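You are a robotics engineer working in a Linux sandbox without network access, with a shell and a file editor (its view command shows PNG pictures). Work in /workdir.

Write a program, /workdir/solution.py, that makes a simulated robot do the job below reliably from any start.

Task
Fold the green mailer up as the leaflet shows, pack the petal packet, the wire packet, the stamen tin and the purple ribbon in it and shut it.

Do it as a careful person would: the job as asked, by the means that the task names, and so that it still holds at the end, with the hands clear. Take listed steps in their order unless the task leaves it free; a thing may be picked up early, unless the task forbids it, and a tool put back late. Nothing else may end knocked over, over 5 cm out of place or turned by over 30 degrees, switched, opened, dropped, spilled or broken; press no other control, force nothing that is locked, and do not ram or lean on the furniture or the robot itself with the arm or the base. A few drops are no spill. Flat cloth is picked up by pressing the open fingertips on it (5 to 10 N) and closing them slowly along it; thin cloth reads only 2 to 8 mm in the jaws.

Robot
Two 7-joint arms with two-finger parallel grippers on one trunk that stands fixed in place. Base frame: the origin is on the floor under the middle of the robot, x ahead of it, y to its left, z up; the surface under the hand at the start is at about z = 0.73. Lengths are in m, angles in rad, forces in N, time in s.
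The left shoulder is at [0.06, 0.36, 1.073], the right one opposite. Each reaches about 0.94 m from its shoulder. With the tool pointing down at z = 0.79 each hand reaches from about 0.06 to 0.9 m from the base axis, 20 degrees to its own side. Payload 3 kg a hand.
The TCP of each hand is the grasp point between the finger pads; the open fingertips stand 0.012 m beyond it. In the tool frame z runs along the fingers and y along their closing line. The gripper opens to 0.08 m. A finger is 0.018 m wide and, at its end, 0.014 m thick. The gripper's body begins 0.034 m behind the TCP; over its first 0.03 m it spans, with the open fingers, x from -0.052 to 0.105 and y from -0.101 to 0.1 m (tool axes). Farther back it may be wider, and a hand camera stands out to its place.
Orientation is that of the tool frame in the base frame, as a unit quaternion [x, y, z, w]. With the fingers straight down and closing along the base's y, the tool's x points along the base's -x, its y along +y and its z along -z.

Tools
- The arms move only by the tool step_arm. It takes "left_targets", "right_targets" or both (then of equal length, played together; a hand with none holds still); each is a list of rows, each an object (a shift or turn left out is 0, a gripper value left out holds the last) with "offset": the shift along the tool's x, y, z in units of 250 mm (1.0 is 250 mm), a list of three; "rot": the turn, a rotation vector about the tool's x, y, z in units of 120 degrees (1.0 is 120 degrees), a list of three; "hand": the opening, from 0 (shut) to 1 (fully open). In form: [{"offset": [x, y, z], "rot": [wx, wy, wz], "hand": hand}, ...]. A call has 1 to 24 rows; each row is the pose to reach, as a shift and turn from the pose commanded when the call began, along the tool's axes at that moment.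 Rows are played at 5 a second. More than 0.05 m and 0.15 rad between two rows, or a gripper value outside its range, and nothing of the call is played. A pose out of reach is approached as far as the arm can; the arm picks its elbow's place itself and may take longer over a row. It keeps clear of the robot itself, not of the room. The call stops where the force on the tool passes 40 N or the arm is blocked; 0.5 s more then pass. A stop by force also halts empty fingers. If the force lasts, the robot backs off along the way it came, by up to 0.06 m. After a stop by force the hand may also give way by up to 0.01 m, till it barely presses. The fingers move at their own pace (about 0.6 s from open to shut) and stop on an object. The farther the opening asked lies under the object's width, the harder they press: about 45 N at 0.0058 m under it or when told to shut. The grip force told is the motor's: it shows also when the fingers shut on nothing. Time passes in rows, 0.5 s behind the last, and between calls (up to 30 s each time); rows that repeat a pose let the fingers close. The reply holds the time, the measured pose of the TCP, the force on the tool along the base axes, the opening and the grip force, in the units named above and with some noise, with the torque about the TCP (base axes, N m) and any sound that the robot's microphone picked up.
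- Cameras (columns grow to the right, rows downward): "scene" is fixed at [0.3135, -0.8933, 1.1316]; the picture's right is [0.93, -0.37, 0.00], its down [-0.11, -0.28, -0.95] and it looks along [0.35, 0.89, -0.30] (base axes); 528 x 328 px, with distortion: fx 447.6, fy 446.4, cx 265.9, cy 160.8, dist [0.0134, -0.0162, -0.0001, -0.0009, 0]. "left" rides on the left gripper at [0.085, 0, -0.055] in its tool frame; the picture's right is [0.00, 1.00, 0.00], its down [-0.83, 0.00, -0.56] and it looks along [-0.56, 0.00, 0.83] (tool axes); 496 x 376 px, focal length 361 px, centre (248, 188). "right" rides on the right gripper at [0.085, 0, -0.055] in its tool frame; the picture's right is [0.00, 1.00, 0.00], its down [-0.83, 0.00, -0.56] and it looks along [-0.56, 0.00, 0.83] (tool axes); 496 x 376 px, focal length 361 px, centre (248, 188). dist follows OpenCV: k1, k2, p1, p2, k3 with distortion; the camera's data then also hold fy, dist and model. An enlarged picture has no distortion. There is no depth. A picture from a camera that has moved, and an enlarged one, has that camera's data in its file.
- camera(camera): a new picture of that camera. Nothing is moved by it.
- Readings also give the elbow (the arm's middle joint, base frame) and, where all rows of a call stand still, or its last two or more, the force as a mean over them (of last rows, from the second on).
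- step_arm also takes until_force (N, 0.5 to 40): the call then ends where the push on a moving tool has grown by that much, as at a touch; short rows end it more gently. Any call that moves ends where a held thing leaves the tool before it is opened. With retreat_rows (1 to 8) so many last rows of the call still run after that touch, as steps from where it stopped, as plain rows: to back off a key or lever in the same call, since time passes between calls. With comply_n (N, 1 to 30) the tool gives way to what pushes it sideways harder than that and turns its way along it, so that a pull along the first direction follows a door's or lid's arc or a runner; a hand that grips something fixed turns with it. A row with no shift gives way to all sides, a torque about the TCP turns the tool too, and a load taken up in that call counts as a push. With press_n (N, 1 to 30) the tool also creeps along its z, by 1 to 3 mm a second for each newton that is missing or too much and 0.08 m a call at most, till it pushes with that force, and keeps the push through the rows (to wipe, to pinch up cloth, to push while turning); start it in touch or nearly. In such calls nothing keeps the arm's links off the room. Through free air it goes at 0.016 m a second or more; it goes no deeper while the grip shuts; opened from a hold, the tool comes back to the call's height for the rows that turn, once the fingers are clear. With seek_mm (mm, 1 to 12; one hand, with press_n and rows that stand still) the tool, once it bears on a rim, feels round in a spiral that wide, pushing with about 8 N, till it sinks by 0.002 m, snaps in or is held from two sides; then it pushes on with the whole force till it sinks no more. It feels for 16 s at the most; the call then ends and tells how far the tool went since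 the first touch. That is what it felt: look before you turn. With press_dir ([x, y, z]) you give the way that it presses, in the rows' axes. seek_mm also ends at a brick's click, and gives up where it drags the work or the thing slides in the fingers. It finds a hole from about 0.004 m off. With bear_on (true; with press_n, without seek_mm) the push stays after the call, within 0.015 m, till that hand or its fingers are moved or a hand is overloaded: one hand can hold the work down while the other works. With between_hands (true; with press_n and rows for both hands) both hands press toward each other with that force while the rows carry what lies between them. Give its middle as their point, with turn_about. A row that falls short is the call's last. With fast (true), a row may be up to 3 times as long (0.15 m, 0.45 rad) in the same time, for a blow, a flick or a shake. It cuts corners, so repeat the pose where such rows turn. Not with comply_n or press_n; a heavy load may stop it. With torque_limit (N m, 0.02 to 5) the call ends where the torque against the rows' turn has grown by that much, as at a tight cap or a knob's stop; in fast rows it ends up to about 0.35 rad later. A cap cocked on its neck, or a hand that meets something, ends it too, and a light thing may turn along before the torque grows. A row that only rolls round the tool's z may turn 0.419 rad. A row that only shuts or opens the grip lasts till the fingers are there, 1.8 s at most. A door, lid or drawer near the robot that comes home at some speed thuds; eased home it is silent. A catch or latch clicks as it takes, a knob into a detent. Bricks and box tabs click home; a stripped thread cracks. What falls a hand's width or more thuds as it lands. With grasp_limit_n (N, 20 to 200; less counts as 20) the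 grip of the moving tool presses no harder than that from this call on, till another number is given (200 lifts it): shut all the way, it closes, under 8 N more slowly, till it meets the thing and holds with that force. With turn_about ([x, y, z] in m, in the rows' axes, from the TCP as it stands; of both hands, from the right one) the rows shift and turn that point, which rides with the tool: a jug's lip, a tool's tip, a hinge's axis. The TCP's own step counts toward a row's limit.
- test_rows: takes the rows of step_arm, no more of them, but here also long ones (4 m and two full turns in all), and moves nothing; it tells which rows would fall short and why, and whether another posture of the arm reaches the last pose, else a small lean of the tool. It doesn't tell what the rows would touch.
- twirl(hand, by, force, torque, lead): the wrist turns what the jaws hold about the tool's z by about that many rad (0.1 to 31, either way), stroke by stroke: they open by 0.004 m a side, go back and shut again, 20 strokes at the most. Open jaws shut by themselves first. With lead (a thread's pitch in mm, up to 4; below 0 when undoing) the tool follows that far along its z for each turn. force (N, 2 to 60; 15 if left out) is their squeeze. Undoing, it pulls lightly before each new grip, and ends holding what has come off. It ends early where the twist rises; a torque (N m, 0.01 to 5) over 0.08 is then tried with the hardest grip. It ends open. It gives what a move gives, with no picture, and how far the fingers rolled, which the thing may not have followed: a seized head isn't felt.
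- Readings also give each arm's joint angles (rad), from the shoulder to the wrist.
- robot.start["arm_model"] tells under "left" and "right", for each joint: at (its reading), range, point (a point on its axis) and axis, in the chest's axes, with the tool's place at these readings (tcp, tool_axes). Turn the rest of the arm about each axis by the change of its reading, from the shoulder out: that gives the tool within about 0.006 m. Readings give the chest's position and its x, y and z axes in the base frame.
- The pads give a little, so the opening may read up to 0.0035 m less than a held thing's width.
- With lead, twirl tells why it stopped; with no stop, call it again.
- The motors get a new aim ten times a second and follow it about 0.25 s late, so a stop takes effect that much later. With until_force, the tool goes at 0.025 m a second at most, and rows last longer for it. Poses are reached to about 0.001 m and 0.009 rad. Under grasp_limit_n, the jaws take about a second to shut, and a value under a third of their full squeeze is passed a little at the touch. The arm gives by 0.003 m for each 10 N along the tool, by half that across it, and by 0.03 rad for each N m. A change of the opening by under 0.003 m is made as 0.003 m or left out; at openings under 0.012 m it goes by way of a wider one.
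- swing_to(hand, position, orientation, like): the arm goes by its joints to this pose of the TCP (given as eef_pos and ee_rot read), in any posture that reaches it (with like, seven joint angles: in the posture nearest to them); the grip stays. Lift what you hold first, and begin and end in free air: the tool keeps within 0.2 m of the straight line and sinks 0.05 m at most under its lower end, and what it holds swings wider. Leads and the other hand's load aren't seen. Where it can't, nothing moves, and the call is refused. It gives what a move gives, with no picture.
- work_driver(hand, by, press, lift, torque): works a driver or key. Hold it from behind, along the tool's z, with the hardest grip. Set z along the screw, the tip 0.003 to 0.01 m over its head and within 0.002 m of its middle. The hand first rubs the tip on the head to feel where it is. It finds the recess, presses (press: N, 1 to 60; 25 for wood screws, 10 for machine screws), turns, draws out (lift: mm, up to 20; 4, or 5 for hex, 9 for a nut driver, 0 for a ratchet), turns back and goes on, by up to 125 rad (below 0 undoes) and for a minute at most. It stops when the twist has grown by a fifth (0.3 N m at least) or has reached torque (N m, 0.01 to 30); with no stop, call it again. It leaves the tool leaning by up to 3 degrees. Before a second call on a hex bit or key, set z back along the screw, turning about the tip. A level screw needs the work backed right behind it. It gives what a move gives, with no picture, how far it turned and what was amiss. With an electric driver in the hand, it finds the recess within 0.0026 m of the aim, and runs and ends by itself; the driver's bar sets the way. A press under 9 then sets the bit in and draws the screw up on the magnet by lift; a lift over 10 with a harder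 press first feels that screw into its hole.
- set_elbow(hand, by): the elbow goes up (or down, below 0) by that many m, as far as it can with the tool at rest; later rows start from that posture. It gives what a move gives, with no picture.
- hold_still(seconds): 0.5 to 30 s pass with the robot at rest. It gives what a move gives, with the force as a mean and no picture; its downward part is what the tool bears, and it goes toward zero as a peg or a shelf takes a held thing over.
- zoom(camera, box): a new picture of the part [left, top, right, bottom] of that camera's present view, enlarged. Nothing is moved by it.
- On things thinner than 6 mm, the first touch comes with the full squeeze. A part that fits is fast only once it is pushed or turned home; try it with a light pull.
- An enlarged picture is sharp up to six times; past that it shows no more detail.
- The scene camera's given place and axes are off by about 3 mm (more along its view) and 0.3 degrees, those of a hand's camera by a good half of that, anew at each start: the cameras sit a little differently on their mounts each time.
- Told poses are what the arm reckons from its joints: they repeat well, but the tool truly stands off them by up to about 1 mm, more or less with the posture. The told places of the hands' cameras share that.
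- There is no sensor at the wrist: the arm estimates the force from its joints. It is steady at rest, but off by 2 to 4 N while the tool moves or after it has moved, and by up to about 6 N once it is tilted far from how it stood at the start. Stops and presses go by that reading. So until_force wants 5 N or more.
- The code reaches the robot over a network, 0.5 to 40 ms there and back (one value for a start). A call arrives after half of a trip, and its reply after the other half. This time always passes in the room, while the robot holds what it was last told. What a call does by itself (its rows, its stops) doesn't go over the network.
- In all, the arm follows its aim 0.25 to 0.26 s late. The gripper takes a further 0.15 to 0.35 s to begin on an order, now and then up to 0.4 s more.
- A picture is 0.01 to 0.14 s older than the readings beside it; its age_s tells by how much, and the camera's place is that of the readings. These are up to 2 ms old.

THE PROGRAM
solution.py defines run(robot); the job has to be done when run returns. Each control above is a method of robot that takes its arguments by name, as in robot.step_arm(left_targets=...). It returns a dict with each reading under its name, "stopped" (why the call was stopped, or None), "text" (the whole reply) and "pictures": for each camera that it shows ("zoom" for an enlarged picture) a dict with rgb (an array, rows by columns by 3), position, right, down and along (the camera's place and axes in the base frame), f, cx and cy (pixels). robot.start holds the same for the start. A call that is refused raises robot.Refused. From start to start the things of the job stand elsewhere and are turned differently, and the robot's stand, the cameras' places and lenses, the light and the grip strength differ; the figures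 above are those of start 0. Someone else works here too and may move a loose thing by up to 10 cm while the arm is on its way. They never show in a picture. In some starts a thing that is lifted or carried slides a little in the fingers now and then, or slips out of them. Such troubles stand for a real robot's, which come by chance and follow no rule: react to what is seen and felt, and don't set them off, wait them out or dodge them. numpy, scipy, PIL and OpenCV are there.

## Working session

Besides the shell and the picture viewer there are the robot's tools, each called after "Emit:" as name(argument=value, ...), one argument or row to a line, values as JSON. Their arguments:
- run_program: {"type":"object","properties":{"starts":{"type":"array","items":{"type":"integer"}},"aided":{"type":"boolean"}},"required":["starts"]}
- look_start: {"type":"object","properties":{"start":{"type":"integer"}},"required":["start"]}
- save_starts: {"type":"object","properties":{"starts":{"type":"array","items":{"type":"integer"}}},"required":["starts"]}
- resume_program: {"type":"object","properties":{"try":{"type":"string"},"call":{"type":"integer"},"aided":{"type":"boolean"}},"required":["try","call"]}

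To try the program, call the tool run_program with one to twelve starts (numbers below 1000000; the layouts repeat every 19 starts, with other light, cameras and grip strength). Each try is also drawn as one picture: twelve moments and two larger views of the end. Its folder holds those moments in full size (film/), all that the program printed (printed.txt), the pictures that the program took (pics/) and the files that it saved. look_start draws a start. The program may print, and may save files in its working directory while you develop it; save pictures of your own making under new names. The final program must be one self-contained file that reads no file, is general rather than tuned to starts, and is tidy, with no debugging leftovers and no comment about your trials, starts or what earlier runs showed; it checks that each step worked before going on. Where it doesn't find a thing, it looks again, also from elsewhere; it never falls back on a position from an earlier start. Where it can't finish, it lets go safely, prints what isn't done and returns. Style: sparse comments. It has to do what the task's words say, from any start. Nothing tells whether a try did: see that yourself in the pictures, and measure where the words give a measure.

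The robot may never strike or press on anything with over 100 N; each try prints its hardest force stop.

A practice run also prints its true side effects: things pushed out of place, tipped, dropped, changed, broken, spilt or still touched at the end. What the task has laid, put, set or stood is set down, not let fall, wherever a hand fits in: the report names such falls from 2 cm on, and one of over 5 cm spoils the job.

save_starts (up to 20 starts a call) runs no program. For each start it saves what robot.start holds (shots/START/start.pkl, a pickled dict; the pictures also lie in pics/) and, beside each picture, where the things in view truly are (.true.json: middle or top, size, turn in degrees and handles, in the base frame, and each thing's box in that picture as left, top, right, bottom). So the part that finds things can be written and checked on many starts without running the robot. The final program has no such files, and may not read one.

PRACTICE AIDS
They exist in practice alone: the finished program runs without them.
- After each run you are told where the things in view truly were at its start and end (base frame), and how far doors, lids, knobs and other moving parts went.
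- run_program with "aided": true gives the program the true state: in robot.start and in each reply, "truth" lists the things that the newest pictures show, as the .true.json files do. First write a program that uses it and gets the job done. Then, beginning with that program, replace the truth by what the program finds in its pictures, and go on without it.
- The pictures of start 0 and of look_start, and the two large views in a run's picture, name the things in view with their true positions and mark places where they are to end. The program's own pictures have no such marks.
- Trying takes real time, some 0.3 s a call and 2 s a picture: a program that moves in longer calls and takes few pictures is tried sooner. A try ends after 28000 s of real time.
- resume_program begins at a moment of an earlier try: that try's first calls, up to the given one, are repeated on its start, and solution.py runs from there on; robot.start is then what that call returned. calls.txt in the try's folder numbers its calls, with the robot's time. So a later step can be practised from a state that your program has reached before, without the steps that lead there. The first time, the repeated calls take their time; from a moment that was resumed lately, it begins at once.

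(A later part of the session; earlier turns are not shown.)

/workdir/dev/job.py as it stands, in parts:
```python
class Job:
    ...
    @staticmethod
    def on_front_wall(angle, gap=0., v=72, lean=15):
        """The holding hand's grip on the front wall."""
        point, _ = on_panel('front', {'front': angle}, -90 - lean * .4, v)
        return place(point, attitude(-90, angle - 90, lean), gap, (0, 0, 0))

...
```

```bash
cd /workdir; cat dev/eyes.py
```

```text
def flat_map():
    """Which panel lies at each mm of the flat blank."""
    index = np.full((600, 600), -1, np.int32)
    for i, panel in enumerate(PANELS.values()):
        cv2.fillPoly(index, [np.round(panel.outline[:, ::-1] + 300).astype(np.int32)], i)
    return index


FLAT = flat_map()


def panel_at(points):
    u, v = np.clip(points[..., :2] + 300.5, 0, 599).astype(int).T
    return FLAT[u, v]


def rim_samples():
    """Points along the panels' edges: panel, place, outward direction and whether the edge is a cut one."""
    samples = []
    for i, panel in enumerate(PANELS.values()):
        for a, b in zip(panel.outline, np.roll(panel.outline, -1, 0)):
            length = np.linalg.norm(b - a)
            out = vec(b[1] - a[1], a[0] - b[0], 0) / length
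            out *= np.sign(out[:2] @ (a - panel.outline.mean(0)))
            n = max(1, round(length / 6))
            samples += [(i, vec(*(a + (b - a) * t), 0), out) for t in (np.arange(n) + .5) / n]
    panel, point, out = map(np.array, zip(*samples))
    return panel, point, out, panel_at(point + 4 * out) < 0


RIM_PANEL, RIM_POINT, RIM_OUT, RIM_CUT = rim_samples()


class View:
    """A picture with its camera; mount is the camera's small shift and turn on its bracket."""

    def __init__(self, picture, mount=None):
        self.told = vec(*picture['position']) * 1e3, np.array([picture[k] for k in ('right', 'down', 'along')])
        self.f, self.centre = picture['f'], vec(picture['cx'], picture['cy']) - .5
        self.mount = np.zeros(6) if mount is None else mount
        rgb = cv2.GaussianBlur(picture['rgb'].astype(np.float32), (0, 0), .7)
        pixels = rgb[::4, ::4].reshape(-1, 3)
        grey = pixels[(pixels.min(1) > np.maximum(60, .72 * pixels.max(1))) & (pixels.max(1) < 250)]
        if len(grey) > 200:
            rgb /= np.median(grey / grey.mean(1, keepdims=True), 0)
        self.rgb = rgb
        red, green, blue = cv2.split(rgb)
        self.tint = green - red
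        self.green = np.clip((np.minimum(self.tint, 2 * (green - blue)) / (green + red + 12) - .05) / .07, 0, 1)

    def camera(self):
        position, axes = self.told
        return position + self.mount[:3] @ axes, Rotation.from_rotvec(self.mount[3:] / 573).as_matrix() @ axes

    def project(self, points):
        position, axes = self.camera()
        d = (points - position) @ axes.T
        return self.f * d[..., :2] / np.maximum(d[..., 2:], 1) + self.centre

    def on_level(self, pixels, z):
        position, axes = self.camera()
        rays = np.insert((pixels - self.centre) / self.f, 2, 1, -1) @ axes
        return position + rays * (z - position[2]) / np.minimum(rays[..., 2:], -1e-3)

    def within(self, pixels, margin=3):
        return ((pixels >= margin) & (pixels < vec(*self.green.shape[::-1]) - 1 - margin)).all(-1)


def sample(image, pixels):
    return ndimage.map_coordinates(image, np.moveaxis(pixels[..., ::-1], -1, 0), order=1, mode='nearest')


class Mailer:
    def __init__(self, origin, heading):
        self.origin, self.heading = vec(*origin), heading
        self.folds = dict.fromkeys(list(PANELS)[1:], 0.)

    @property
    def axes(self):
        return turn(UP, self.heading)

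    def frames(self):
        R, t = map(np.array, zip(*panel_frames(self.folds).values()))
        return self.axes @ R, self.origin + t @ self.axes.T

    def outline(self, view):
        """The edge points that show against something not green: panel, flat place, pixel and outward direction."""
        R, t = self.frames()
        eye, turned = view.camera()[0], R[RIM_PANEL]
        points = np.einsum('nij,nj->ni', turned, RIM_POINT) + t[RIM_PANEL]
        rays = (points - eye) / np.linalg.norm(points - eye, axis=1, keepdims=True)
        facing, out = (rays * turned[:, :, 2]).sum(1), np.einsum('nij,nj->ni', turned, RIM_OUT)
        lift = -np.sign(facing)[:, None] * CARD / 2
        points += lift * turned[:, :, 2]
        across = np.cross(np.cross(turned[:, :, 2], out), rays)
        across *= np.sign((across * out).sum(1, keepdims=True)) / (np.linalg.norm(across, axis=1, keepdims=True) + 1e-9)
        hidden, backed = np.zeros((2, len(points)), bool)
        for i in range(len(R)):
            a = (eye - t[i]) @ R[i]
            for probe, flags, depth in ((points - across, hidden, 1), (points + 4 * across, backed, 9)):
                b = (probe - t[i]) @ R[i]
                s = a[2] / (a[2] - b[:, 2] + 1e-9)
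                flags |= (s > 0) & (s < depth) & (panel_at(a + s[:, None] * (b - a)) == i) & (RIM_PANEL != i)
        pixels = view.project(points)
        brown = RIM_CUT & ((out * rays).sum(1) < -.55)
        keep = ~hidden & (~backed | brown) & (abs(facing) > .1) & view.within(pixels, 6)
        normals = (view.project(points + across) - pixels)[keep]
        return (RIM_PANEL[keep], (RIM_POINT + lift * UP)[keep], pixels[keep],
                normals / np.linalg.norm(normals, axis=1, keepdims=True))

    def agreement(self, views):
        """For each panel, how many edge points should show and how many of them do."""
        due, seen = np.zeros((2, len(PANELS)))
        for view in views:
            panel, _, pixels, normals = self.outline(view)
            hit = ~np.isnan(nearest_edge(view, pixels, normals, 2.5))
            due += np.bincount(panel, minlength=len(PANELS))
            seen += np.bincount(panel, hit, len(PANELS))
        return due, seen

    def search(self, views, reach, swing):
        """Moves the model to where most of it lies on green."""
        R, t = self.frames()
        inner = (RIM_POINT - 7 * RIM_OUT)[::4]
        points = np.einsum('nij,nj->ni', R[RIM_PANEL[::4]], inner) + t[RIM_PANEL[::4]] - self.origin
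        images = [cv2.GaussianBlur(view.green, (0, 0), 3) for view in views]
        best = vec(0, 0, 0)
        for reach, swing, step in ((reach, swing, 14), (15, 6, 3)):
            steps = np.arange(-reach, reach + 1, step)
            shifts = np.stack(np.meshgrid(steps + best[0], steps + best[1], [0]), -1).reshape(-1, 1, 3)
            scores = []
            for angle in np.arange(-swing, swing + 1, step * .4) + best[2]:
                score = 0
                for view, image in zip(views, images):
                    pixels = view.project(self.origin + shifts + points @ turn(UP, angle).T)
                    score += np.where(view.within(pixels), sample(image, pixels), .6).sum(1)
                scores.append((score.max(), *shifts[score.argmax(), 0, :2], angle))
            best = vec(*max(scores)[1:])
        self.origin, self.heading = self.origin + (*best[:2], 0), self.heading + best[2]

    def scan(self, views, name, angles):
        """Tries a fold at each of these angles and keeps the best; the present one wins a tie."""
        expected, scores = self.folds[name], []
        for angle in angles:
            self.folds[name] = angle
            due, seen = self.agreement(views)
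            scores.append(seen.sum() - .35 * due.sum() - .02 * abs(angle - expected))
        self.folds[name] = angles[int(np.argmax(ndimage.gaussian_filter1d(scores, .6)))]

    def fit(self, views, free=(), mounts=()):
        """Least squares on the edges, over the pose, the free folds and the given cameras' mounts."""
        first = np.r_[self.origin[:2], self.heading, [self.folds[name] for name in free], np.ravel(mounts)]
        centre, slack = first.copy(), np.full(len(first), 4.)
        centre[3 + len(free):], slack[3 + len(free):] = 0, .3

        def adopt(x):
            self.origin, self.heading = vec(*x[:2], self.origin[2]), x[2]
            self.folds.update(zip(free, x[3:]))
            for mount, values in zip(mounts, x[3 + len(free):].reshape(-1, 6)):
                mount[:] = values

        def misses(x):
            adopt(x)
            R, t = self.frames()
            return np.concatenate([
                ((view.project(np.einsum('nij,nj->ni', R[panel], flat) + t[panel]) - edges) * normals).sum(1)
                for view, panel, flat, edges, normals in matches])

        x = first
        for reach in (10, 8, 6, 4, 3, 3):
            matches = []
            for view in views:
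                panel, flat, pixels, normals = self.outline(view)
                offset = nearest_edge(view, pixels, normals, reach)
                ok = ~np.isnan(offset)
                matches.append((view, panel[ok], flat[ok], (pixels + offset[:, None] * normals)[ok], normals[ok]))
            miss = misses(x)
            slopes = np.array([misses(x + .01 * e) - miss for e in np.eye(len(x))]).T * 100
            weights = 1 / (1 + (miss / (.35 * reach)) ** 2)
            x = x - np.linalg.solve(slopes.T * weights @ slopes + np.diag(1 / slack ** 2),
                                    slopes.T * weights @ miss + (x - centre) / slack ** 2)
            adopt(x)


def nearest_edge(view, pixels, normals, reach):
    """How far out along each normal the green ends, or nan."""
    steps = np.arange(-reach - 2, reach + 2.1, .5)
    line = pixels[:, None] + steps[:, None] * normals[:, None]
    green, tint = sample(view.green, line), sample(view.tint, line)
    fall = tint[:, 2:-6] - tint[:, 6:-2]
    peak = (fall >= np.roll(fall, 1, 1)) & (fall >= np.roll(fall, -1, 1)) & (green[:, :-8] - green[:, 8:] > .5)
    peak[:, [0, -1]] = False
    best = np.where(peak, abs(steps[4:-4]), 99).argmin(1).clip(1, fall.shape[1] - 2)
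    rows = np.arange(len(best))
    a, b, c = (fall[rows, best + k] for k in (-1, 0, 1))
    return np.where(peak.any(1), steps[best + 4] + .25 * (a - c) / np.minimum(a - 2 * b + c, -1e-3), np.nan)
```

```bash
cd /workdir; sed -i 's/def on_front_wall(angle, gap=0., v=72, lean=15)/def on_front_wall(angle, gap=0., v=67, lean=18)/' dev/job.py; dev/b "$(cat dev/full)"; cat dev/lg; cat dev/dry.py; cat dev/off.py; cat dev/sheet dev/last
```

```text
#!/bin/bash
# lg run-glob [n] : tail of the log
for d in /workdir/runs/$1*; do echo "=== $(basename $d)"; tail -${2:-40} $d/log.txt | sed 's/ t=[0-9]*//; s/seat_tabs/st/; s/e([^)]*)//g; s/out of reach, approached as far as the arm can/SHORT/' | cut -c1-${3:-150}; done
# dry run of Job strokes: records poses in the mailer frame
exec(open('/workdir/dev/off.py').read())
def say(*a): pass
def zoom_on(*a): pass
exec(open('/workdir/dev/job.py').read())
class Dry(Arms):
    def __init__(s):
        s.aim={'left':Pose(vec(-100,300,250),DOWN,80),'right':Pose(vec(-50,-200,250),DOWN,80)}; s.log=[]; s.sounds=Always(); s.reply={'left_finger_force':0,'right_finger_force':0}
    def pose(s,h): return s.aim[h]._replace(gap=max(3,s.aim[h].gap))
    def force(s,h): return vec(0,0,0)
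    def wait(s,t): pass
    def move(s,ways,step=45.,**k):
        plan={h:s.rows(h,w,max(step,20)) for h,w in ways.items()}; n=max(map(len,plan.values()))
        for i in range(n):
            for h,r in plan.items(): s.aim[h]=r[min(i,len(r)-1)]
            s.log.append((dict(s.aim),list(plan)))
class Always(list):
    def __contains__(s,x): return True
def dry():
    j=Job.__new__(Job); j.arms=Dry(); j.box=Mailer((0,0,0),0); j.side='right'; j.press=lambda *a,**k:None; return j
def rec(j,f,*a,**k):
    j.arms.log=[]; f(*a,**k); return j.arms.log
def extent(log):
    best=(-999,)
    for aim,moving in log:
        for h in moving:
            geo.MIRRORED[0]=False
            for k,X in geo.cloud(aim[h]).items():
                X=X[X[:,2]<270]
                if len(X):
                    e=X[:,0]-.5*X[:,2]; i=e.argmax()
                    if e[i]>best[0]: best=(round(e[i]),k,X[i].round().tolist())
    return best
def pairs(log,n=3):
    out=[(a['left'] if 'left' in m else None,a['right'] if 'right' in m else None) for a,m in log]; return out[::n]+out[-1:]
import sys; sys.path.insert(0,'/workdir/dev')
import geo,kin
exec(open('/workdir/dev/core.py').read()); exec(open('/workdir/dev/model.py').read()); exec(open('/workdir/dev/eyes.py').read())
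SH={'front':'front','back':'back','lid':'lid','tuck':'tuck'}
for s in HANDS:
    for a,b in(('front ear','fe'),('back ear','be'),('wing','wing'),('outer','out'),('top','top'),('inner','in')): SH[s+' '+a]=s[0]+b
def G(f): return {SH[k]:v for k,v in f.items()}
def sweep(tag,steps,lim=6): geo.sweep(tag,[(l,p,G(f),o) for l,p,f,o in steps],lim)
def draw(poses,f,**k): geo.draw(poses,G(f),**k)
reach=kin.reach
def mir(p): return Pose(MIRROR@p.p,MIRROR@p.R@MIRROR,p.gap)
#!/usr/bin/env python3
# sheet [run] [glob] [cols] [width] [first] [last]
import sys,glob,cv2,numpy as np,os
a=sys.argv[1:]+['']*6
run=sorted(glob.glob('/workdir/runs/%s*'%a[0].strip('.')))[-1]
fs=sorted(glob.glob(run+'/pics/*%s.png'%(a[1] or 'zoom')))
fs=[f for f in fs if int(a[4] or 0)<=int(os.path.basename(f).split('_')[0])<=int(a[5] or 9999)]
n=int(a[2] or 3); w=int(a[3] or 480); ims=[]
for f in fs:
    i=cv2.imread(f); h=int(w*i.shape[0]/i.shape[1]); i=cv2.resize(i,(w,h),interpolation=cv2.INTER_AREA)
    cv2.putText(i,os.path.basename(f)[:-4],(4,14),0,.5,(0,255,255),1); ims.append(i)
H=max(i.shape[0] for i in ims); ims=[np.pad(i,((0,H-i.shape[0]),(0,0),(0,0))) for i in ims]
while len(ims)%n: ims.append(0*ims[0])
cv2.imwrite('/tmp/s.png',np.vstack([np.hstack(ims[i:i+n]) for i in range(0,len(ims),n)])); print(run,len(fs))
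#!/usr/bin/env python3
# last n cols width gamma  -> /tmp/s.png from newest run
import glob,cv2,numpy as np,sys
a=sys.argv[1:]+['']*6
n=int(a[0] or 6); c=int(a[1] or 3); w=int(a[2] or 496); g=float(a[3] or 1)
run=sorted(glob.glob('/workdir/runs/%s*'%a[4]))[-1]
fs=sorted(glob.glob(run+'/pics/*.png'),key=lambda f:int(f.split('/')[-1].split('_')[0]))[-n:]
ims=[]
for f in fs:
    i=cv2.imread(f); i=cv2.resize(i,(w,w*3//4),interpolation=cv2.INTER_AREA); i=((i/255.)**g*255).astype(np.uint8); cv2.putText(i,f.split('/')[-1],(4,14),0,.5,(0,255,255),1); ims.append(i)
while len(ims)%c: ims.append(0*ims[0])
cv2.imwrite('/tmp/s.png',np.vstack([np.hstack(ims[i:i+c]) for i in range(0,len(ims),c)]))
```

Emit:
run_program(
  starts=[6,10,11,16,18,4],
  aided=true,
)

```text
start 6: the program ran to its end; ended at 615 s after 313 calls; force stops 1, the hardest at 40 N; side effects: none; picture: runs/078_start6/film.png
truly, at the start (base frame, m): green mailer middle [0.364, -0.179, 0.731], turned -81.0 degrees; petal packet middle [0.659, 0.26, 0.745], turned -79.0 degrees; green mailer inside top [0.368, -0.178, 0.733], turned -81.0 degrees; wire packet middle [0.576, 0.243, 0.744], turned -79.0 degrees; stamen tin middle [0.631, 0.398, 0.745], turned -169.0 degrees; purple ribbon middle [0.548, 0.381, 0.745], turned 11.0 degrees; parts board middle [0.608, 0.311, 0.733], turned -169.0 degrees; green mailer left back ear middle [0.428, -0.049, 0.731], turned to 0.0 degrees (shut 90.0, open 0.0); green mailer left outer wall middle [0.344, -0.056, 0.731], turned to -0.0 degrees (shut 90.0, open 0.0); green mailer left wall top middle [0.338, -0.024, 0.731], turned to 0.0 degrees (shut 90.0, open 0.0); green mailer left inner wall middle [0.333, 0.008, 0.731], turned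 to 0.0 degrees (shut 90.0, open 0.0); green mailer left lid wing middle [0.515, -0.046, 0.731], turned to 0.0 degrees (shut 90.0, open 0.0); green mailer back wall middle [0.449, -0.165, 0.731], turned to -0.0 degrees (shut 90.0, open 0.0); green mailer left front ear middle [0.262, -0.077, 0.731], turned to -0.0 degrees (shut 90.0, open 0.0); green mailer lid middle [0.531, -0.151, 0.731], turned to -0.0 degrees (shut 90.0, open 0.0); green mailer front wall middle [0.28, -0.193, 0.731], turned to 0.0 degrees (shut 90.0, open 0.0)
truly, at the end (base frame, m): green mailer middle [0.51, -0.22, 0.731], turned -90.0 degrees; green mailer inside top [0.514, -0.22, 0.733], turned -90.0 degrees; purple ribbon middle [0.623, 0.4, 0.745], turned 9.0 degrees; green mailer right wall top middle [0.51, -0.313, 0.79], turned to 87.0 degrees (shut 90.0, open 0.0); green mailer left wall top middle [0.511, -0.127, 0.789], turned to 93.6 degrees (shut 90.0, open 0.0); green mailer left lid wing middle [0.511, -0.136, 0.768], turned to 91.0 degrees (shut 90.0, open 0.0); green mailer right outer wall middle [0.51, -0.316, 0.761], turned to 89.5 degrees (shut 90.0, open 0.0); green mailer right lid wing middle [0.51, -0.304, 0.768], turned to 91.4 degrees (shut 90.0, open 0.0); green mailer left outer wall middle [0.511, -0.124, 0.761], turned to 89.5 degrees (shut 90.0, open 0.0); green mailer right back ear middle [0.541, -0.313, 0.759], turned to 89.5 degrees (shut 90.0, open 0.0); green mailer left back ear middle [0.542, -0.128, 0.759], turned to 89.5 degrees (shut 90.0, open 0.0); green mailer right inner wall middle [0.51, -0.309, 0.761], turned to 92.2 degrees (shut 90.0, open 0.0); green mailer left inner wall middle [0.511, -0.131, 0.761], turned to 85.7 degrees (shut 90.0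, open 0.0); green mailer left front ear middle [0.479, -0.127, 0.76], turned to 89.5 degrees (shut 90.0, open 0.0); green mailer lid middle [0.511, -0.22, 0.789], turned to 89.4 degrees (shut 90.0, open 0.0); green mailer back wall middle [0.566, -0.22, 0.761], turned to 91.2 degrees (shut 90.0, open 0.0)
truly, parts that move: green mailer left back ear turns from 90 (shut) to 0 (open) degrees: 0 at the start, -72.7 to 156 on the way, 89.5 at the end; green mailer left outer wall turns from 90 (shut) to 0 (open) degrees: -0 at the start, -0 to 90.4 on the way, 89.5 at the end; green mailer left wall top turns from 90 (shut) to 0 (open) degrees: 0 at the start, -0.5 to 98.3 on the way, 93.6 at the end; green mailer left inner wall turns from 90 (shut) to 0 (open) degrees: 0 at the start, 0 to 110 on the way, 85.7 at the end; green mailer left lid wing turns from 90 (shut) to 0 (open) degrees: 0 at the start, 0 to 160.3 on the way, 91 at the end; green mailer back wall turns from 90 (shut) to 0 (open) degrees: -0 at the start, -0 to 160.5 on the way, 91.2 at the end; green mailer left front ear turns from 90 (shut) to 0 (open) degrees: -0 at the start, -18.3 to 148.3 on the way, 89.5 at the end; green mailer lid turns from 90 (shut) to 0 (open) degrees: -0 at the start, -4.2 to 89.4 on the way, 89.4 at the end
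[21] SETBACK in pinch a hand was stopped: stopped in row 4 (left hand): the force on the tool passed its limit at 40 N (the readings t=30 L[-2,0,2] off(8.4,0.1,-0.3) 
petal packet at [ -1.1 -49.2  12. ] tilt 0 yaw 0
wire packet at [ 0.9 51.8 11. ] tilt 0 yaw 1
stamen tin at [17.9 13.8 12. ] tilt 0 yaw -172
purple ribbon at [111.4 619.9  15. ] tilt 0 yaw 9

start 10: the program ran to its end; ended at 202 s after 119 calls; force stops 2, the hardest at 40 N; side effects: parcel is still touched; parcel front is still touched; parcel right side is still touched; picture: runs/078_start10/film.png
truly, at the start (base frame, m): green mailer middle [0.482, -0.216, 0.731], turned -56.0 degrees; petal packet middle [0.577, 0.074, 0.745], turned 171.0 degrees; green mailer inside top [0.485, -0.214, 0.733], turned -56.0 degrees; wire packet middle [0.59, 0.158, 0.744], turned 171.0 degrees; stamen tin middle [0.716, 0.052, 0.745], turned 81.0 degrees; purple ribbon middle [0.729, 0.136, 0.745], turned -99.0 degrees; green mailer right outer wall middle [0.551, -0.32, 0.731], turned to -0.0 degrees (shut 90.0, open 0.0); parts board middle [0.643, 0.104, 0.733], turned 81.0 degrees; green mailer right front ear middle [0.477, -0.36, 0.731], turned to -0.0 degrees (shut 90.0, open 0.0); green mailer right wall top middle [0.569, -0.347, 0.731], turned to 0.0 degrees (shut 90.0, open 0.0); green mailer right inner wall middle [0.587, -0.373, 0.731], turned to 0.0 degrees (shut 90.0, open 0.0); green mailer front wall middle [0.411, -0.263, 0.731], turned to 0.0 degrees (shut 90.0, open 0.0); green mailer right back ear middle [0.617, -0.267, 0.731], turned to 0.0 degrees (shut 90.0, open 0.0); green mailer back wall middle [0.553, -0.168, 0.731], turned to -0.0 degrees (shut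 90.0, open 0.0); green mailer left lid wing middle [0.565, -0.033, 0.731], turned to 0.0 degrees (shut 90.0, open 0.0); green mailer right lid wing middle [0.682, -0.209, 0.731], turned to 0.0 degrees (shut 90.0, open 0.0)
truly, at the end (base frame, m): green mailer middle [0.471, -0.225, 0.731], turned -93.0 degrees; petal packet middle [0.577, 0.074, 0.745], turned 171.0 degrees; green mailer inside top [0.475, -0.225, 0.733], turned -93.0 degrees; wire packet middle [0.59, 0.158, 0.744], turned 171.0 degrees; stamen tin middle [0.716, 0.052, 0.745], turned 81.0 degrees; purple ribbon middle [0.729, 0.136, 0.745], turned -99.0 degrees; green mailer left front ear middle [0.439, -0.106, 0.752], turned to -4.6 degrees (shut 90.0, open 0.0); green mailer right outer wall middle [0.464, -0.35, 0.731], turned to -0.0 degrees (shut 90.0, open 0.0); green mailer front wall middle [0.435, -0.224, 0.751], turned to 137.2 degrees (shut 90.0, open 0.0); green mailer right front ear middle [0.427, -0.341, 0.752], turned to -4.6 degrees (shut 90.0, open 0.0); green mailer back wall middle [0.545, -0.229, 0.754], turned to 51.3 degrees (shut 90.0, open 0.0); green mailer right back ear middle [0.538, -0.346, 0.753], turned to 0.3 degrees (shut 90.0, open 0.0); green mailer left outer wall middle [0.477, -0.1, 0.732], turned to 0.3 degrees (shut 90.0, open 0.0); green mailer left wall top middle [0.479, -0.068, 0.732], turned to 0.1 degrees (shut 90.0, open 0.0); green mailer left inner wall middle [0.48, -0.036, 0.732], turned to 0.0 degrees (shut 90.0, open 0.0); green mailer left back ear middle [0.55, -0.112, 0.753], turned to 0.1 degrees (shut 90.0, open 0.0)
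truly, parts that move: green mailer right outer wall turns from 90 (shut) to 0 (open) degrees: -0 at the start, -0 to 0.3 on the way, -0 at the end; green mailer right front ear turns from 90 (shut) to 0 (open) degrees: -0 at the start, -4.7 to 0.1 on the way, -4.6 at the end; green mailer right wall top turns from 90 (shut) to 0 (open) degrees: 0 at the start, -0.1 to 0.1 on the way, 0.1 at the end; green mailer right inner wall turns from 90 (shut) to 0 (open) degrees: 0 at the start, 0 to 0 on the way, -0 at the end; green mailer front wall turns from 90 (shut) to 0 (open) degrees: 0 at the start, -0.4 to 137.3 on the way, 137.2 at the end; green mailer right back ear turns from 90 (shut) to 0 (open) degrees: 0 at the start, 0 to 0.3 on the way, 0.3 at the end; green mailer back wall turns from 90 (shut) to 0 (open) degrees: -0 at the start, -0 to 102.4 on the way, 51.3 at the end; green mailer left lid wing turns from 90 (shut) to 0 (open) degrees: 0 at the start, 0 to 0.1 on the way, 0.1 at the end
[19] SETBACK in pinch a hand was stopped: stopped in row 1 (left hand): the force on the tool passed its limit at 40 N (the readings t=22 L[-1,-1,1] off(7.7,-0.3,-0.5) 
[116] SETBACK a hand was stopped: stopped in row 15 (right hand): the force on the tool passed its limit at 40 N (the readin t=202 L[1,1,6] R[0,0,3] off(4.7,-0.3,-2.1)

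start 11: the program ran to its end; ended at 359 s after 200 calls; force stops 2, the hardest at 40 N; side effects: parcel front is still touched; picture: runs/078_start11/film.png
truly, at the start (base frame, m): green mailer middle [0.581, -0.259, 0.731], turned -125.0 degrees; petal packet middle [0.578, 0.128, 0.745], turned -105.0 degrees; green mailer inside top [0.584, -0.261, 0.733], turned -125.0 degrees; wire packet middle [0.496, 0.149, 0.744], turned -105.0 degrees; stamen tin middle [0.613, 0.263, 0.745], turned 165.0 degrees; purple ribbon middle [0.531, 0.285, 0.745], turned -15.0 degrees; green mailer front wall middle [0.511, -0.21, 0.731], turned to 0.0 degrees (shut 90.0, open 0.0); green mailer left outer wall middle [0.652, -0.156, 0.731], turned to -0.0 degrees (shut 90.0, open 0.0); green mailer left front ear middle [0.579, -0.114, 0.731], turned to -0.0 degrees (shut 90.0, open 0.0); green mailer back wall middle [0.651, -0.308, 0.731], turned to -0.0 degrees (shut 90.0, open 0.0); green mailer left wall top middle [0.671, -0.13, 0.731], turned to 0.0 degrees (shut 90.0, open 0.0); green mailer left back ear middle [0.717, -0.211, 0.731], turned to 0.0 degrees (shut 90.0, open 0.0); green mailer right outer wall middle [0.509, -0.361, 0.731], turned to -0.0 degrees (shut 90.0, open 0.0); green mailer right front ear middle [0.445, -0.307, 0.731], turned to -0.0 degrees (shut 90.0, open 0.0); green mailer left inner wall middle [0.689, -0.103, 0.731], turned to 0.0 degrees (shut 90.0, open 0.0); parts board middle [0.554, 0.196, 0.733], turned 165.0 degrees
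truly, at the end (base frame, m): green mailer middle [0.512, -0.221, 0.732], turned -90.0 degrees; petal packet middle [0.578, 0.128, 0.745], turned -105.0 degrees; green mailer inside top [0.516, -0.221, 0.733], turned -90.0 degrees; wire packet middle [0.496, 0.149, 0.744], turned -105.0 degrees; stamen tin middle [0.613, 0.263, 0.745], turned 165.0 degrees; purple ribbon middle [0.531, 0.285, 0.745], turned -15.0 degrees; green mailer right front ear middle [0.479, -0.315, 0.76], turned to 86.3 degrees (shut 90.0, open 0.0); green mailer right outer wall middle [0.511, -0.346, 0.732], turned to 0.6 degrees (shut 90.0, open 0.0); green mailer right back ear middle [0.545, -0.314, 0.761], turned to 89.2 degrees (shut 90.0, open 0.0); green mailer left front ear middle [0.453, -0.104, 0.759], turned to -4.5 degrees (shut 90.0, open 0.0); green mailer front wall middle [0.454, -0.221, 0.76], turned to 87.9 degrees (shut 90.0, open 0.0); green mailer right wall top middle [0.511, -0.379, 0.732], turned to 0.2 degrees (shut 90.0, open 0.0); green mailer left outer wall middle [0.512, -0.096, 0.732], turned to 0.7 degrees (shut 90.0, open 0.0); green mailer right inner wall middle [0.511, -0.41, 0.733], turned to -0.0 degrees (shut 90.0, open 0.0); green mailer back wall middle [0.571, -0.221, 0.761], turned to 85.3 degrees (shut 90.0, open 0.0); green mailer left wall top middle [0.513, -0.064, 0.732], turned to 0.6 degrees (shut 90.0, open 0.0)
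truly, parts that move: green mailer front wall turns from 90 (shut) to 0 (open) degrees: 0 at the start, -1.9 to 142.6 on the way, 87.9 at the end; green mailer left outer wall turns from 90 (shut) to 0 (open) degrees: -0 at the start, -0 to 2.1 on the way, 0.7 at the end; green mailer left front ear turns from 90 (shut) to 0 (open) degrees: -0 at the start, -17.3 to -0 on the way, -4.5 at the end; green mailer back wall turns from 90 (shut) to 0 (open) degrees: -0 at the start, -0 to 160 on the way, 85.3 at the end; green mailer left wall top turns from 90 (shut) to 0 (open) degrees: 0 at the start, -0.5 to 0.7 on the way, 0.6 at the end; green mailer left back ear turns from 90 (shut) to 0 (open) degrees: 0 at the start, -71.2 to 0.2 on the way, -38.6 at the end; green mailer right outer wall turns from 90 (shut) to 0 (open) degrees: -0 at the start, -0.4 to 0.8 on the way, 0.6 at the end; green mailer right front ear turns from 90 (shut) to 0 (open) degrees: -0 at the start, -17.3 to 147.1 on the way, 86.3 at the end
[34] SETBACK in pinch a hand was stopped: stopped in row 7 (right hand): the force on the tool passed its limit at 40 N (the reading t=49 R[1,-1,2] off(6.4,-0.2,0.1) 
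[46] SETBACK in pinch a hand was stopped: stopped in row 1 (right hand): the force on the tool passed its limit at 40 N (the reading t=66 R[0,0,0] off(3.5,0.8,0.1) 
[197] SETBACK the tabs did not click t=359 L[1,0,7]w2.9/27N R[1,-1,-1] off(-0.2,-1.2,-0.3)

start 16: the program ran to its end; ended at 399 s after 217 calls; force stops 1, the hardest at 40 N; side effects: parcel board is still touched; picture: runs/078_start16/film.png
truly, at the start (base frame, m): green mailer middle [0.536, -0.187, 0.731], turned -86.0 degrees; petal packet middle [0.84, 0.08, 0.745], turned -87.0 degrees; green mailer inside top [0.54, -0.187, 0.733], turned -86.0 degrees; wire packet middle [0.755, 0.075, 0.744], turned -87.0 degrees; stamen tin middle [0.833, 0.22, 0.745], turned -177.0 degrees; purple ribbon middle [0.748, 0.215, 0.745], turned 3.0 degrees; green mailer front wall middle [0.451, -0.193, 0.731], turned to -0.0 degrees (shut 90.0, open 0.0); green mailer left outer wall middle [0.528, -0.062, 0.731], turned to -0.0 degrees (shut 90.0, open 0.0); green mailer left front ear middle [0.444, -0.076, 0.731], turned to -0.0 degrees (shut 90.0, open 0.0); green mailer back wall middle [0.622, -0.181, 0.731], turned to -0.0 degrees (shut 90.0, open 0.0); green mailer left wall top middle [0.525, -0.03, 0.731], turned to 0.0 degrees (shut 90.0, open 0.0); green mailer left back ear middle [0.612, -0.064, 0.731], turned to 0.0 degrees (shut 90.0, open 0.0); green mailer left inner wall middle [0.523, 0.002, 0.731], turned to 0.0 degrees (shut 90.0, open 0.0); green mailer right front ear middle [0.461, -0.31, 0.731], turned to -0.0 degrees (shut 90.0, open 0.0); green mailer right outer wall middle [0.545, -0.312, 0.731], turned to -0.0 degrees (shut 90.0, open 0.0);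 green mailer right back ear middle [0.629, -0.298, 0.731], turned to 0.0 degrees (shut 90.0, open 0.0)
truly, at the end (base frame, m): green mailer middle [0.511, -0.224, 0.731], turned -90.0 degrees; petal packet middle [0.84, 0.08, 0.745], turned -87.0 degrees; green mailer inside top [0.515, -0.224, 0.733], turned -90.0 degrees; wire packet middle [0.755, 0.075, 0.744], turned -87.0 degrees; purple ribbon middle [0.748, 0.215, 0.745], turned 3.0 degrees; parts board middle [0.797, 0.138, 0.733], turned -177.0 degrees; green mailer right lid wing middle [0.567, -0.33, 0.845], turned to 0.1 degrees (shut 90.0, open 0.0); green mailer tuck flap middle [0.567, -0.224, 0.925], turned to 0.1 degrees (shut 90.0, open 0.0); green mailer right wall top middle [0.511, -0.317, 0.79], turned to 87.8 degrees (shut 90.0, open 0.0); green mailer lid middle [0.567, -0.224, 0.844], turned to 1.0 degrees (shut 90.0, open 0.0); green mailer right outer wall middle [0.511, -0.32, 0.761], turned to 89.5 degrees (shut 90.0, open 0.0); green mailer right back ear middle [0.542, -0.317, 0.759], turned to 89.5 degrees (shut 90.0, open 0.0); green mailer right inner wall middle [0.511, -0.313, 0.761], turned to 91.4 degrees (shut 90.0, open 0.0); green mailer left lid wing middle [0.568, -0.119, 0.845], turned to 0.1 degrees (shut 90.0, open 0.0); green mailer back wall middle [0.568, -0.224, 0.761], turned to 89.6 degrees (shut 90.0, open 0.0); green mailer left back ear middle [0.543, -0.132, 0.759], turned to 89.5 degrees (shut 90.0, open 0.0)
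truly, parts that move: green mailer front wall turns from 90 (shut) to 0 (open) degrees: -0 at the start, -3.3 to 142.7 on the way, 89 at the end; green mailer left outer wall turns from 90 (shut) to 0 (open) degrees: -0 at the start, -0 to 89.9 on the way, 89.5 at the end; green mailer left front ear turns from 90 (shut) to 0 (open) degrees: -0 at the start, -17.6 to 146.9 on the way, 89.5 at the end; green mailer back wall turns from 90 (shut) to 0 (open) degrees: -0 at the start, -0 to 159.7 on the way, 89.6 at the end; green mailer left wall top turns from 90 (shut) to 0 (open) degrees: 0 at the start, -0.5 to 98.3 on the way, 88 at the end; green mailer left back ear turns from 90 (shut) to 0 (open) degrees: 0 at the start, -70.2 to 157.6 on the way, 89.5 at the end; green mailer left inner wall turns from 90 (shut) to 0 (open) degrees: 0 at the start, -0.1 to 106.9 on the way, 91.3 at the end; green mailer right front ear turns from 90 (shut) to 0 (open) degrees: -0 at the start, -17.6 to 146.9 on the way, 89.5 at the end
[21] SETBACK in pinch a hand was stopped: stopped in row 6 (left hand): the force on the tool passed its limit at 40 N (the readings t=25 L[-4,0,5] off(6.6,-0.6,-0.3) 
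[214] SETBACK a hand was stopped: stopped in row 3 (left hand): the force on the tool changed by as much as was asked; the c t=399 L[1,2,1] off(0.0,0.1,0.0)

start 18: the program ran to its end; ended at 639 s after 334 calls; force stops 0; side effects: none; picture: runs/078_start18/film.png
truly, at the start (base frame, m): green mailer middle [0.428, -0.243, 0.731], turned -65.0 degrees; petal packet middle [0.606, 0.288, 0.745], turned 66.0 degrees; green mailer inside top [0.432, -0.241, 0.733], turned -65.0 degrees; wire packet middle [0.684, 0.253, 0.744], turned 66.0 degrees; stamen tin middle [0.549, 0.161, 0.745], turned -24.0 degrees; purple ribbon middle [0.626, 0.126, 0.745], turned 156.0 degrees; green mailer back wall middle [0.505, -0.206, 0.731], turned to -0.0 degrees (shut 90.0, open 0.0); green mailer lid middle [0.581, -0.171, 0.731], turned to -0.0 degrees (shut 90.0, open 0.0); green mailer left back ear middle [0.454, -0.101, 0.731], turned to 0.0 degrees (shut 90.0, open 0.0); green mailer left lid wing middle [0.537, -0.075, 0.731], turned to 0.0 degrees (shut 90.0, open 0.0); parts board middle [0.618, 0.217, 0.733], turned -24.0 degrees; green mailer left outer wall middle [0.375, -0.13, 0.731], turned to -0.0 degrees (shut 90.0, open 0.0); green mailer right back ear middle [0.554, -0.313, 0.731], turned to 0.0 degrees (shut 90.0, open 0.0); green mailer right lid wing middle [0.627, -0.266, 0.731], turned to 0.0 degrees (shut 90.0, open 0.0); green mailer tuck flap middle [0.654, -0.136, 0.731], turned to -0.0 degrees (shut 90.0, open 0.0); green mailer left wall top middle [0.361, -0.1, 0.731], turned to 0.0 degrees (shut 90.0, open 0.0)
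truly, at the end (base frame, m): green mailer middle [0.507, -0.222, 0.731], turned -90.0 degrees; green mailer inside top [0.511, -0.222, 0.733], turned -90.0 degrees; green mailer right wall top middle [0.506, -0.314, 0.79], turned to 87.5 degrees (shut 90.0, open 0.0); green mailer left wall top middle [0.507, -0.129, 0.789], turned to 93.6 degrees (shut 90.0, open 0.0); green mailer right outer wall middle [0.506, -0.318, 0.761], turned to 89.5 degrees (shut 90.0, open 0.0); green mailer right back ear middle [0.537, -0.314, 0.759], turned to 89.5 degrees (shut 90.0, open 0.0); green mailer right lid wing middle [0.506, -0.304, 0.767], turned to 94.5 degrees (shut 90.0, open 0.0); green mailer left outer wall middle [0.507, -0.126, 0.761], turned to 89.5 degrees (shut 90.0, open 0.0); green mailer left back ear middle [0.538, -0.129, 0.759], turned to 89.5 degrees (shut 90.0, open 0.0); green mailer left lid wing middle [0.507, -0.139, 0.767], turned to 95.3 degrees (shut 90.0, open 0.0); green mailer right inner wall middle [0.506, -0.311, 0.761], turned to 91.8 degrees (shut 90.0, open 0.0); green mailer left inner wall middle [0.507, -0.133, 0.761], turned to 85.7 degrees (shut 90.0, open 0.0); green mailer left front ear middle [0.475, -0.129, 0.76], turned to 89.5 degrees (shut 90.0, open 0.0); green mailer lid middle [0.507, -0.222, 0.788], turned to 89.9 degrees (shut 90.0, open 0.0); green mailer back wall middle [0.563, -0.222, 0.761], turned to 91.2 degrees (shut 90.0, open 0.0); parts board middle [0.618, 0.217, 0.733], turned -24.0 degrees
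truly, parts that move: green mailer back wall turns from 90 (shut) to 0 (open) degrees: -0 at the start, -0.1 to 160.1 on the way, 91.2 at the end; green mailer lid turns from 90 (shut) to 0 (open) degrees: -0 at the start, -3.7 to 89.9 on the way, 89.9 at the end; green mailer left back ear turns from 90 (shut) to 0 (open) degrees: 0 at the start, -71.4 to 157.6 on the way, 89.5 at the end; green mailer left lid wing turns from 90 (shut) to 0 (open) degrees: 0 at the start, 0 to 159.9 on the way, 95.3 at the end; green mailer left outer wall turns from 90 (shut) to 0 (open) degrees: -0 at the start, -0 to 90.4 on the way, 89.5 at the end; green mailer right back ear turns from 90 (shut) to 0 (open) degrees: 0 at the start, -71.4 to 151.4 on the way, 89.5 at the end; green mailer right lid wing turns from 90 (shut) to 0 (open) degrees: 0 at the start, 0 to 160.2 on the way, 94.5 at the end; green mailer tuck flap turns from 90 (shut) to 0 (open) degrees: -0 at the start, -0 to 115.1 on the way, 89.7 at the end
petal packet at [ -0.1 -50.2  12. ] tilt 0 yaw 0
wire packet at [ 0.9 50.8 11. ] tilt 0 yaw 0
stamen tin at [16.9 12.8 12. ] tilt 0 yaw -2
purple ribbon at [-26.1  -3.2  12. ] tilt 0 yaw 179

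start 4: the program ran to its end; ended at 478 s after 269 calls; force stops 0; side effects: none; picture: runs/078_start4/film.png
truly, at the start (base frame, m): green mailer middle [0.555, -0.101, 0.731], turned -98.0 degrees; petal packet middle [0.691, 0.232, 0.745], turned -139.0 degrees; green mailer inside top [0.559, -0.101, 0.733], turned -98.0 degrees; wire packet middle [0.636, 0.297, 0.744], turned -139.0 degrees; stamen tin middle [0.797, 0.324, 0.745], turned 131.0 degrees; purple ribbon middle [0.742, 0.388, 0.745], turned -49.0 degrees; green mailer back wall middle [0.64, -0.113, 0.731], turned to -0.0 degrees (shut 90.0, open 0.0); green mailer right back ear middle [0.621, -0.229, 0.731], turned to 0.0 degrees (shut 90.0, open 0.0); green mailer right lid wing middle [0.708, -0.23, 0.731], turned to 0.0 degrees (shut 90.0, open 0.0); green mailer lid middle [0.723, -0.125, 0.731], turned to -0.0 degrees (shut 90.0, open 0.0); green mailer right outer wall middle [0.537, -0.224, 0.731], turned to -0.0 degrees (shut 90.0, open 0.0); green mailer tuck flap middle [0.802, -0.137, 0.731], turned to -0.0 degrees (shut 90.0, open 0.0); green mailer right wall top middle [0.532, -0.256, 0.731], turned to 0.0 degrees (shut 90.0, open 0.0); green mailer left lid wing middle [0.739, -0.021, 0.731], turned to 0.0 degrees (shut 90.0, open 0.0); green mailer left back ear middle [0.655, 0.003, 0.731], turned to 0.0 degrees (shut 90.0, open 0.0); green mailer right inner wall middle [0.527, -0.288, 0.731], turned to 0.0 degrees (shut 90.0, open 0.0)
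truly, at the end (base frame, m): green mailer middle [0.511, -0.219, 0.731], turned -90.0 degrees; petal packet middle [0.509, -0.269, 0.742], turned 180.0 degrees; green mailer inside top [0.515, -0.219, 0.733], turned -90.0 degrees; wire packet middle [0.637, 0.295, 0.744], turned -141.0 degrees; stamen tin middle [0.797, 0.324, 0.745], turned 131.0 degrees; purple ribbon middle [0.742, 0.388, 0.745], turned -49.0 degrees; parts board middle [0.711, 0.302, 0.733], turned 131.0 degrees; green mailer right lid wing middle [0.565, -0.326, 0.845], turned to 0.1 degrees (shut 90.0, open 0.0); green mailer tuck flap middle [0.564, -0.22, 0.925], turned to 0.1 degrees (shut 90.0, open 0.0); green mailer right wall top middle [0.51, -0.312, 0.79], turned to 87.7 degrees (shut 90.0, open 0.0); green mailer lid middle [0.566, -0.22, 0.844], turned to 2.3 degrees (shut 90.0, open 0.0); green mailer right outer wall middle [0.51, -0.315, 0.761], turned to 89.5 degrees (shut 90.0, open 0.0); green mailer right back ear middle [0.542, -0.312, 0.759], turned to 89.5 degrees (shut 90.0, open 0.0); green mailer right inner wall middle [0.51, -0.308, 0.761], turned to 91.6 degrees (shut 90.0, open 0.0); green mailer back wall middle [0.568, -0.22, 0.761], turned to 89.6 degrees (shut 90.0, open 0.0); green mailer front wall middle [0.454, -0.219, 0.76], turned to 89.1 degrees (shut 90.0, open 0.0)
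truly, parts that move: green mailer back wall turns from 90 (shut) to 0 (open) degrees: -0 at the start, -0 to 159.6 on the way, 89.6 at the end; green mailer right back ear turns from 90 (shut) to 0 (open) degrees: 0 at the start, -69.8 to 152.8 on the way, 89.5 at the end; green mailer right lid wing turns from 90 (shut) to 0 (open) degrees: 0 at the start, 0 to 0.9 on the way, 0.1 at the end; green mailer lid turns from 90 (shut) to 0 (open) degrees: -0 at the start, -3.3 to 3.9 on the way, 2.3 at the end; green mailer right outer wall turns from 90 (shut) to 0 (open) degrees: -0 at the start, -0 to 90 on the way, 89.5 at the end; green mailer tuck flap turns from 90 (shut) to 0 (open) degrees: -0 at the start, -0 to 0.1 on the way, 0.1 at the end; green mailer right wall top turns from 90 (shut) to 0 (open) degrees: 0 at the start, 0 to 97.9 on the way, 87.7 at the end; green mailer left lid wing turns from 90 (shut) to 0 (open) degrees: 0 at the start, 0 to 0.1 on the way, 0.1 at the end
petal packet at [ -1.4 -49.4  12. ] tilt 0 yaw 180
[266] SETBACK a hand was stopped: stopped in row 3 (left hand): the held thing left the tool; the commanded pose is now the  t=478 L[1,-1,-1]w0.0/15N off(0.6,0.1,-0.0)
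```

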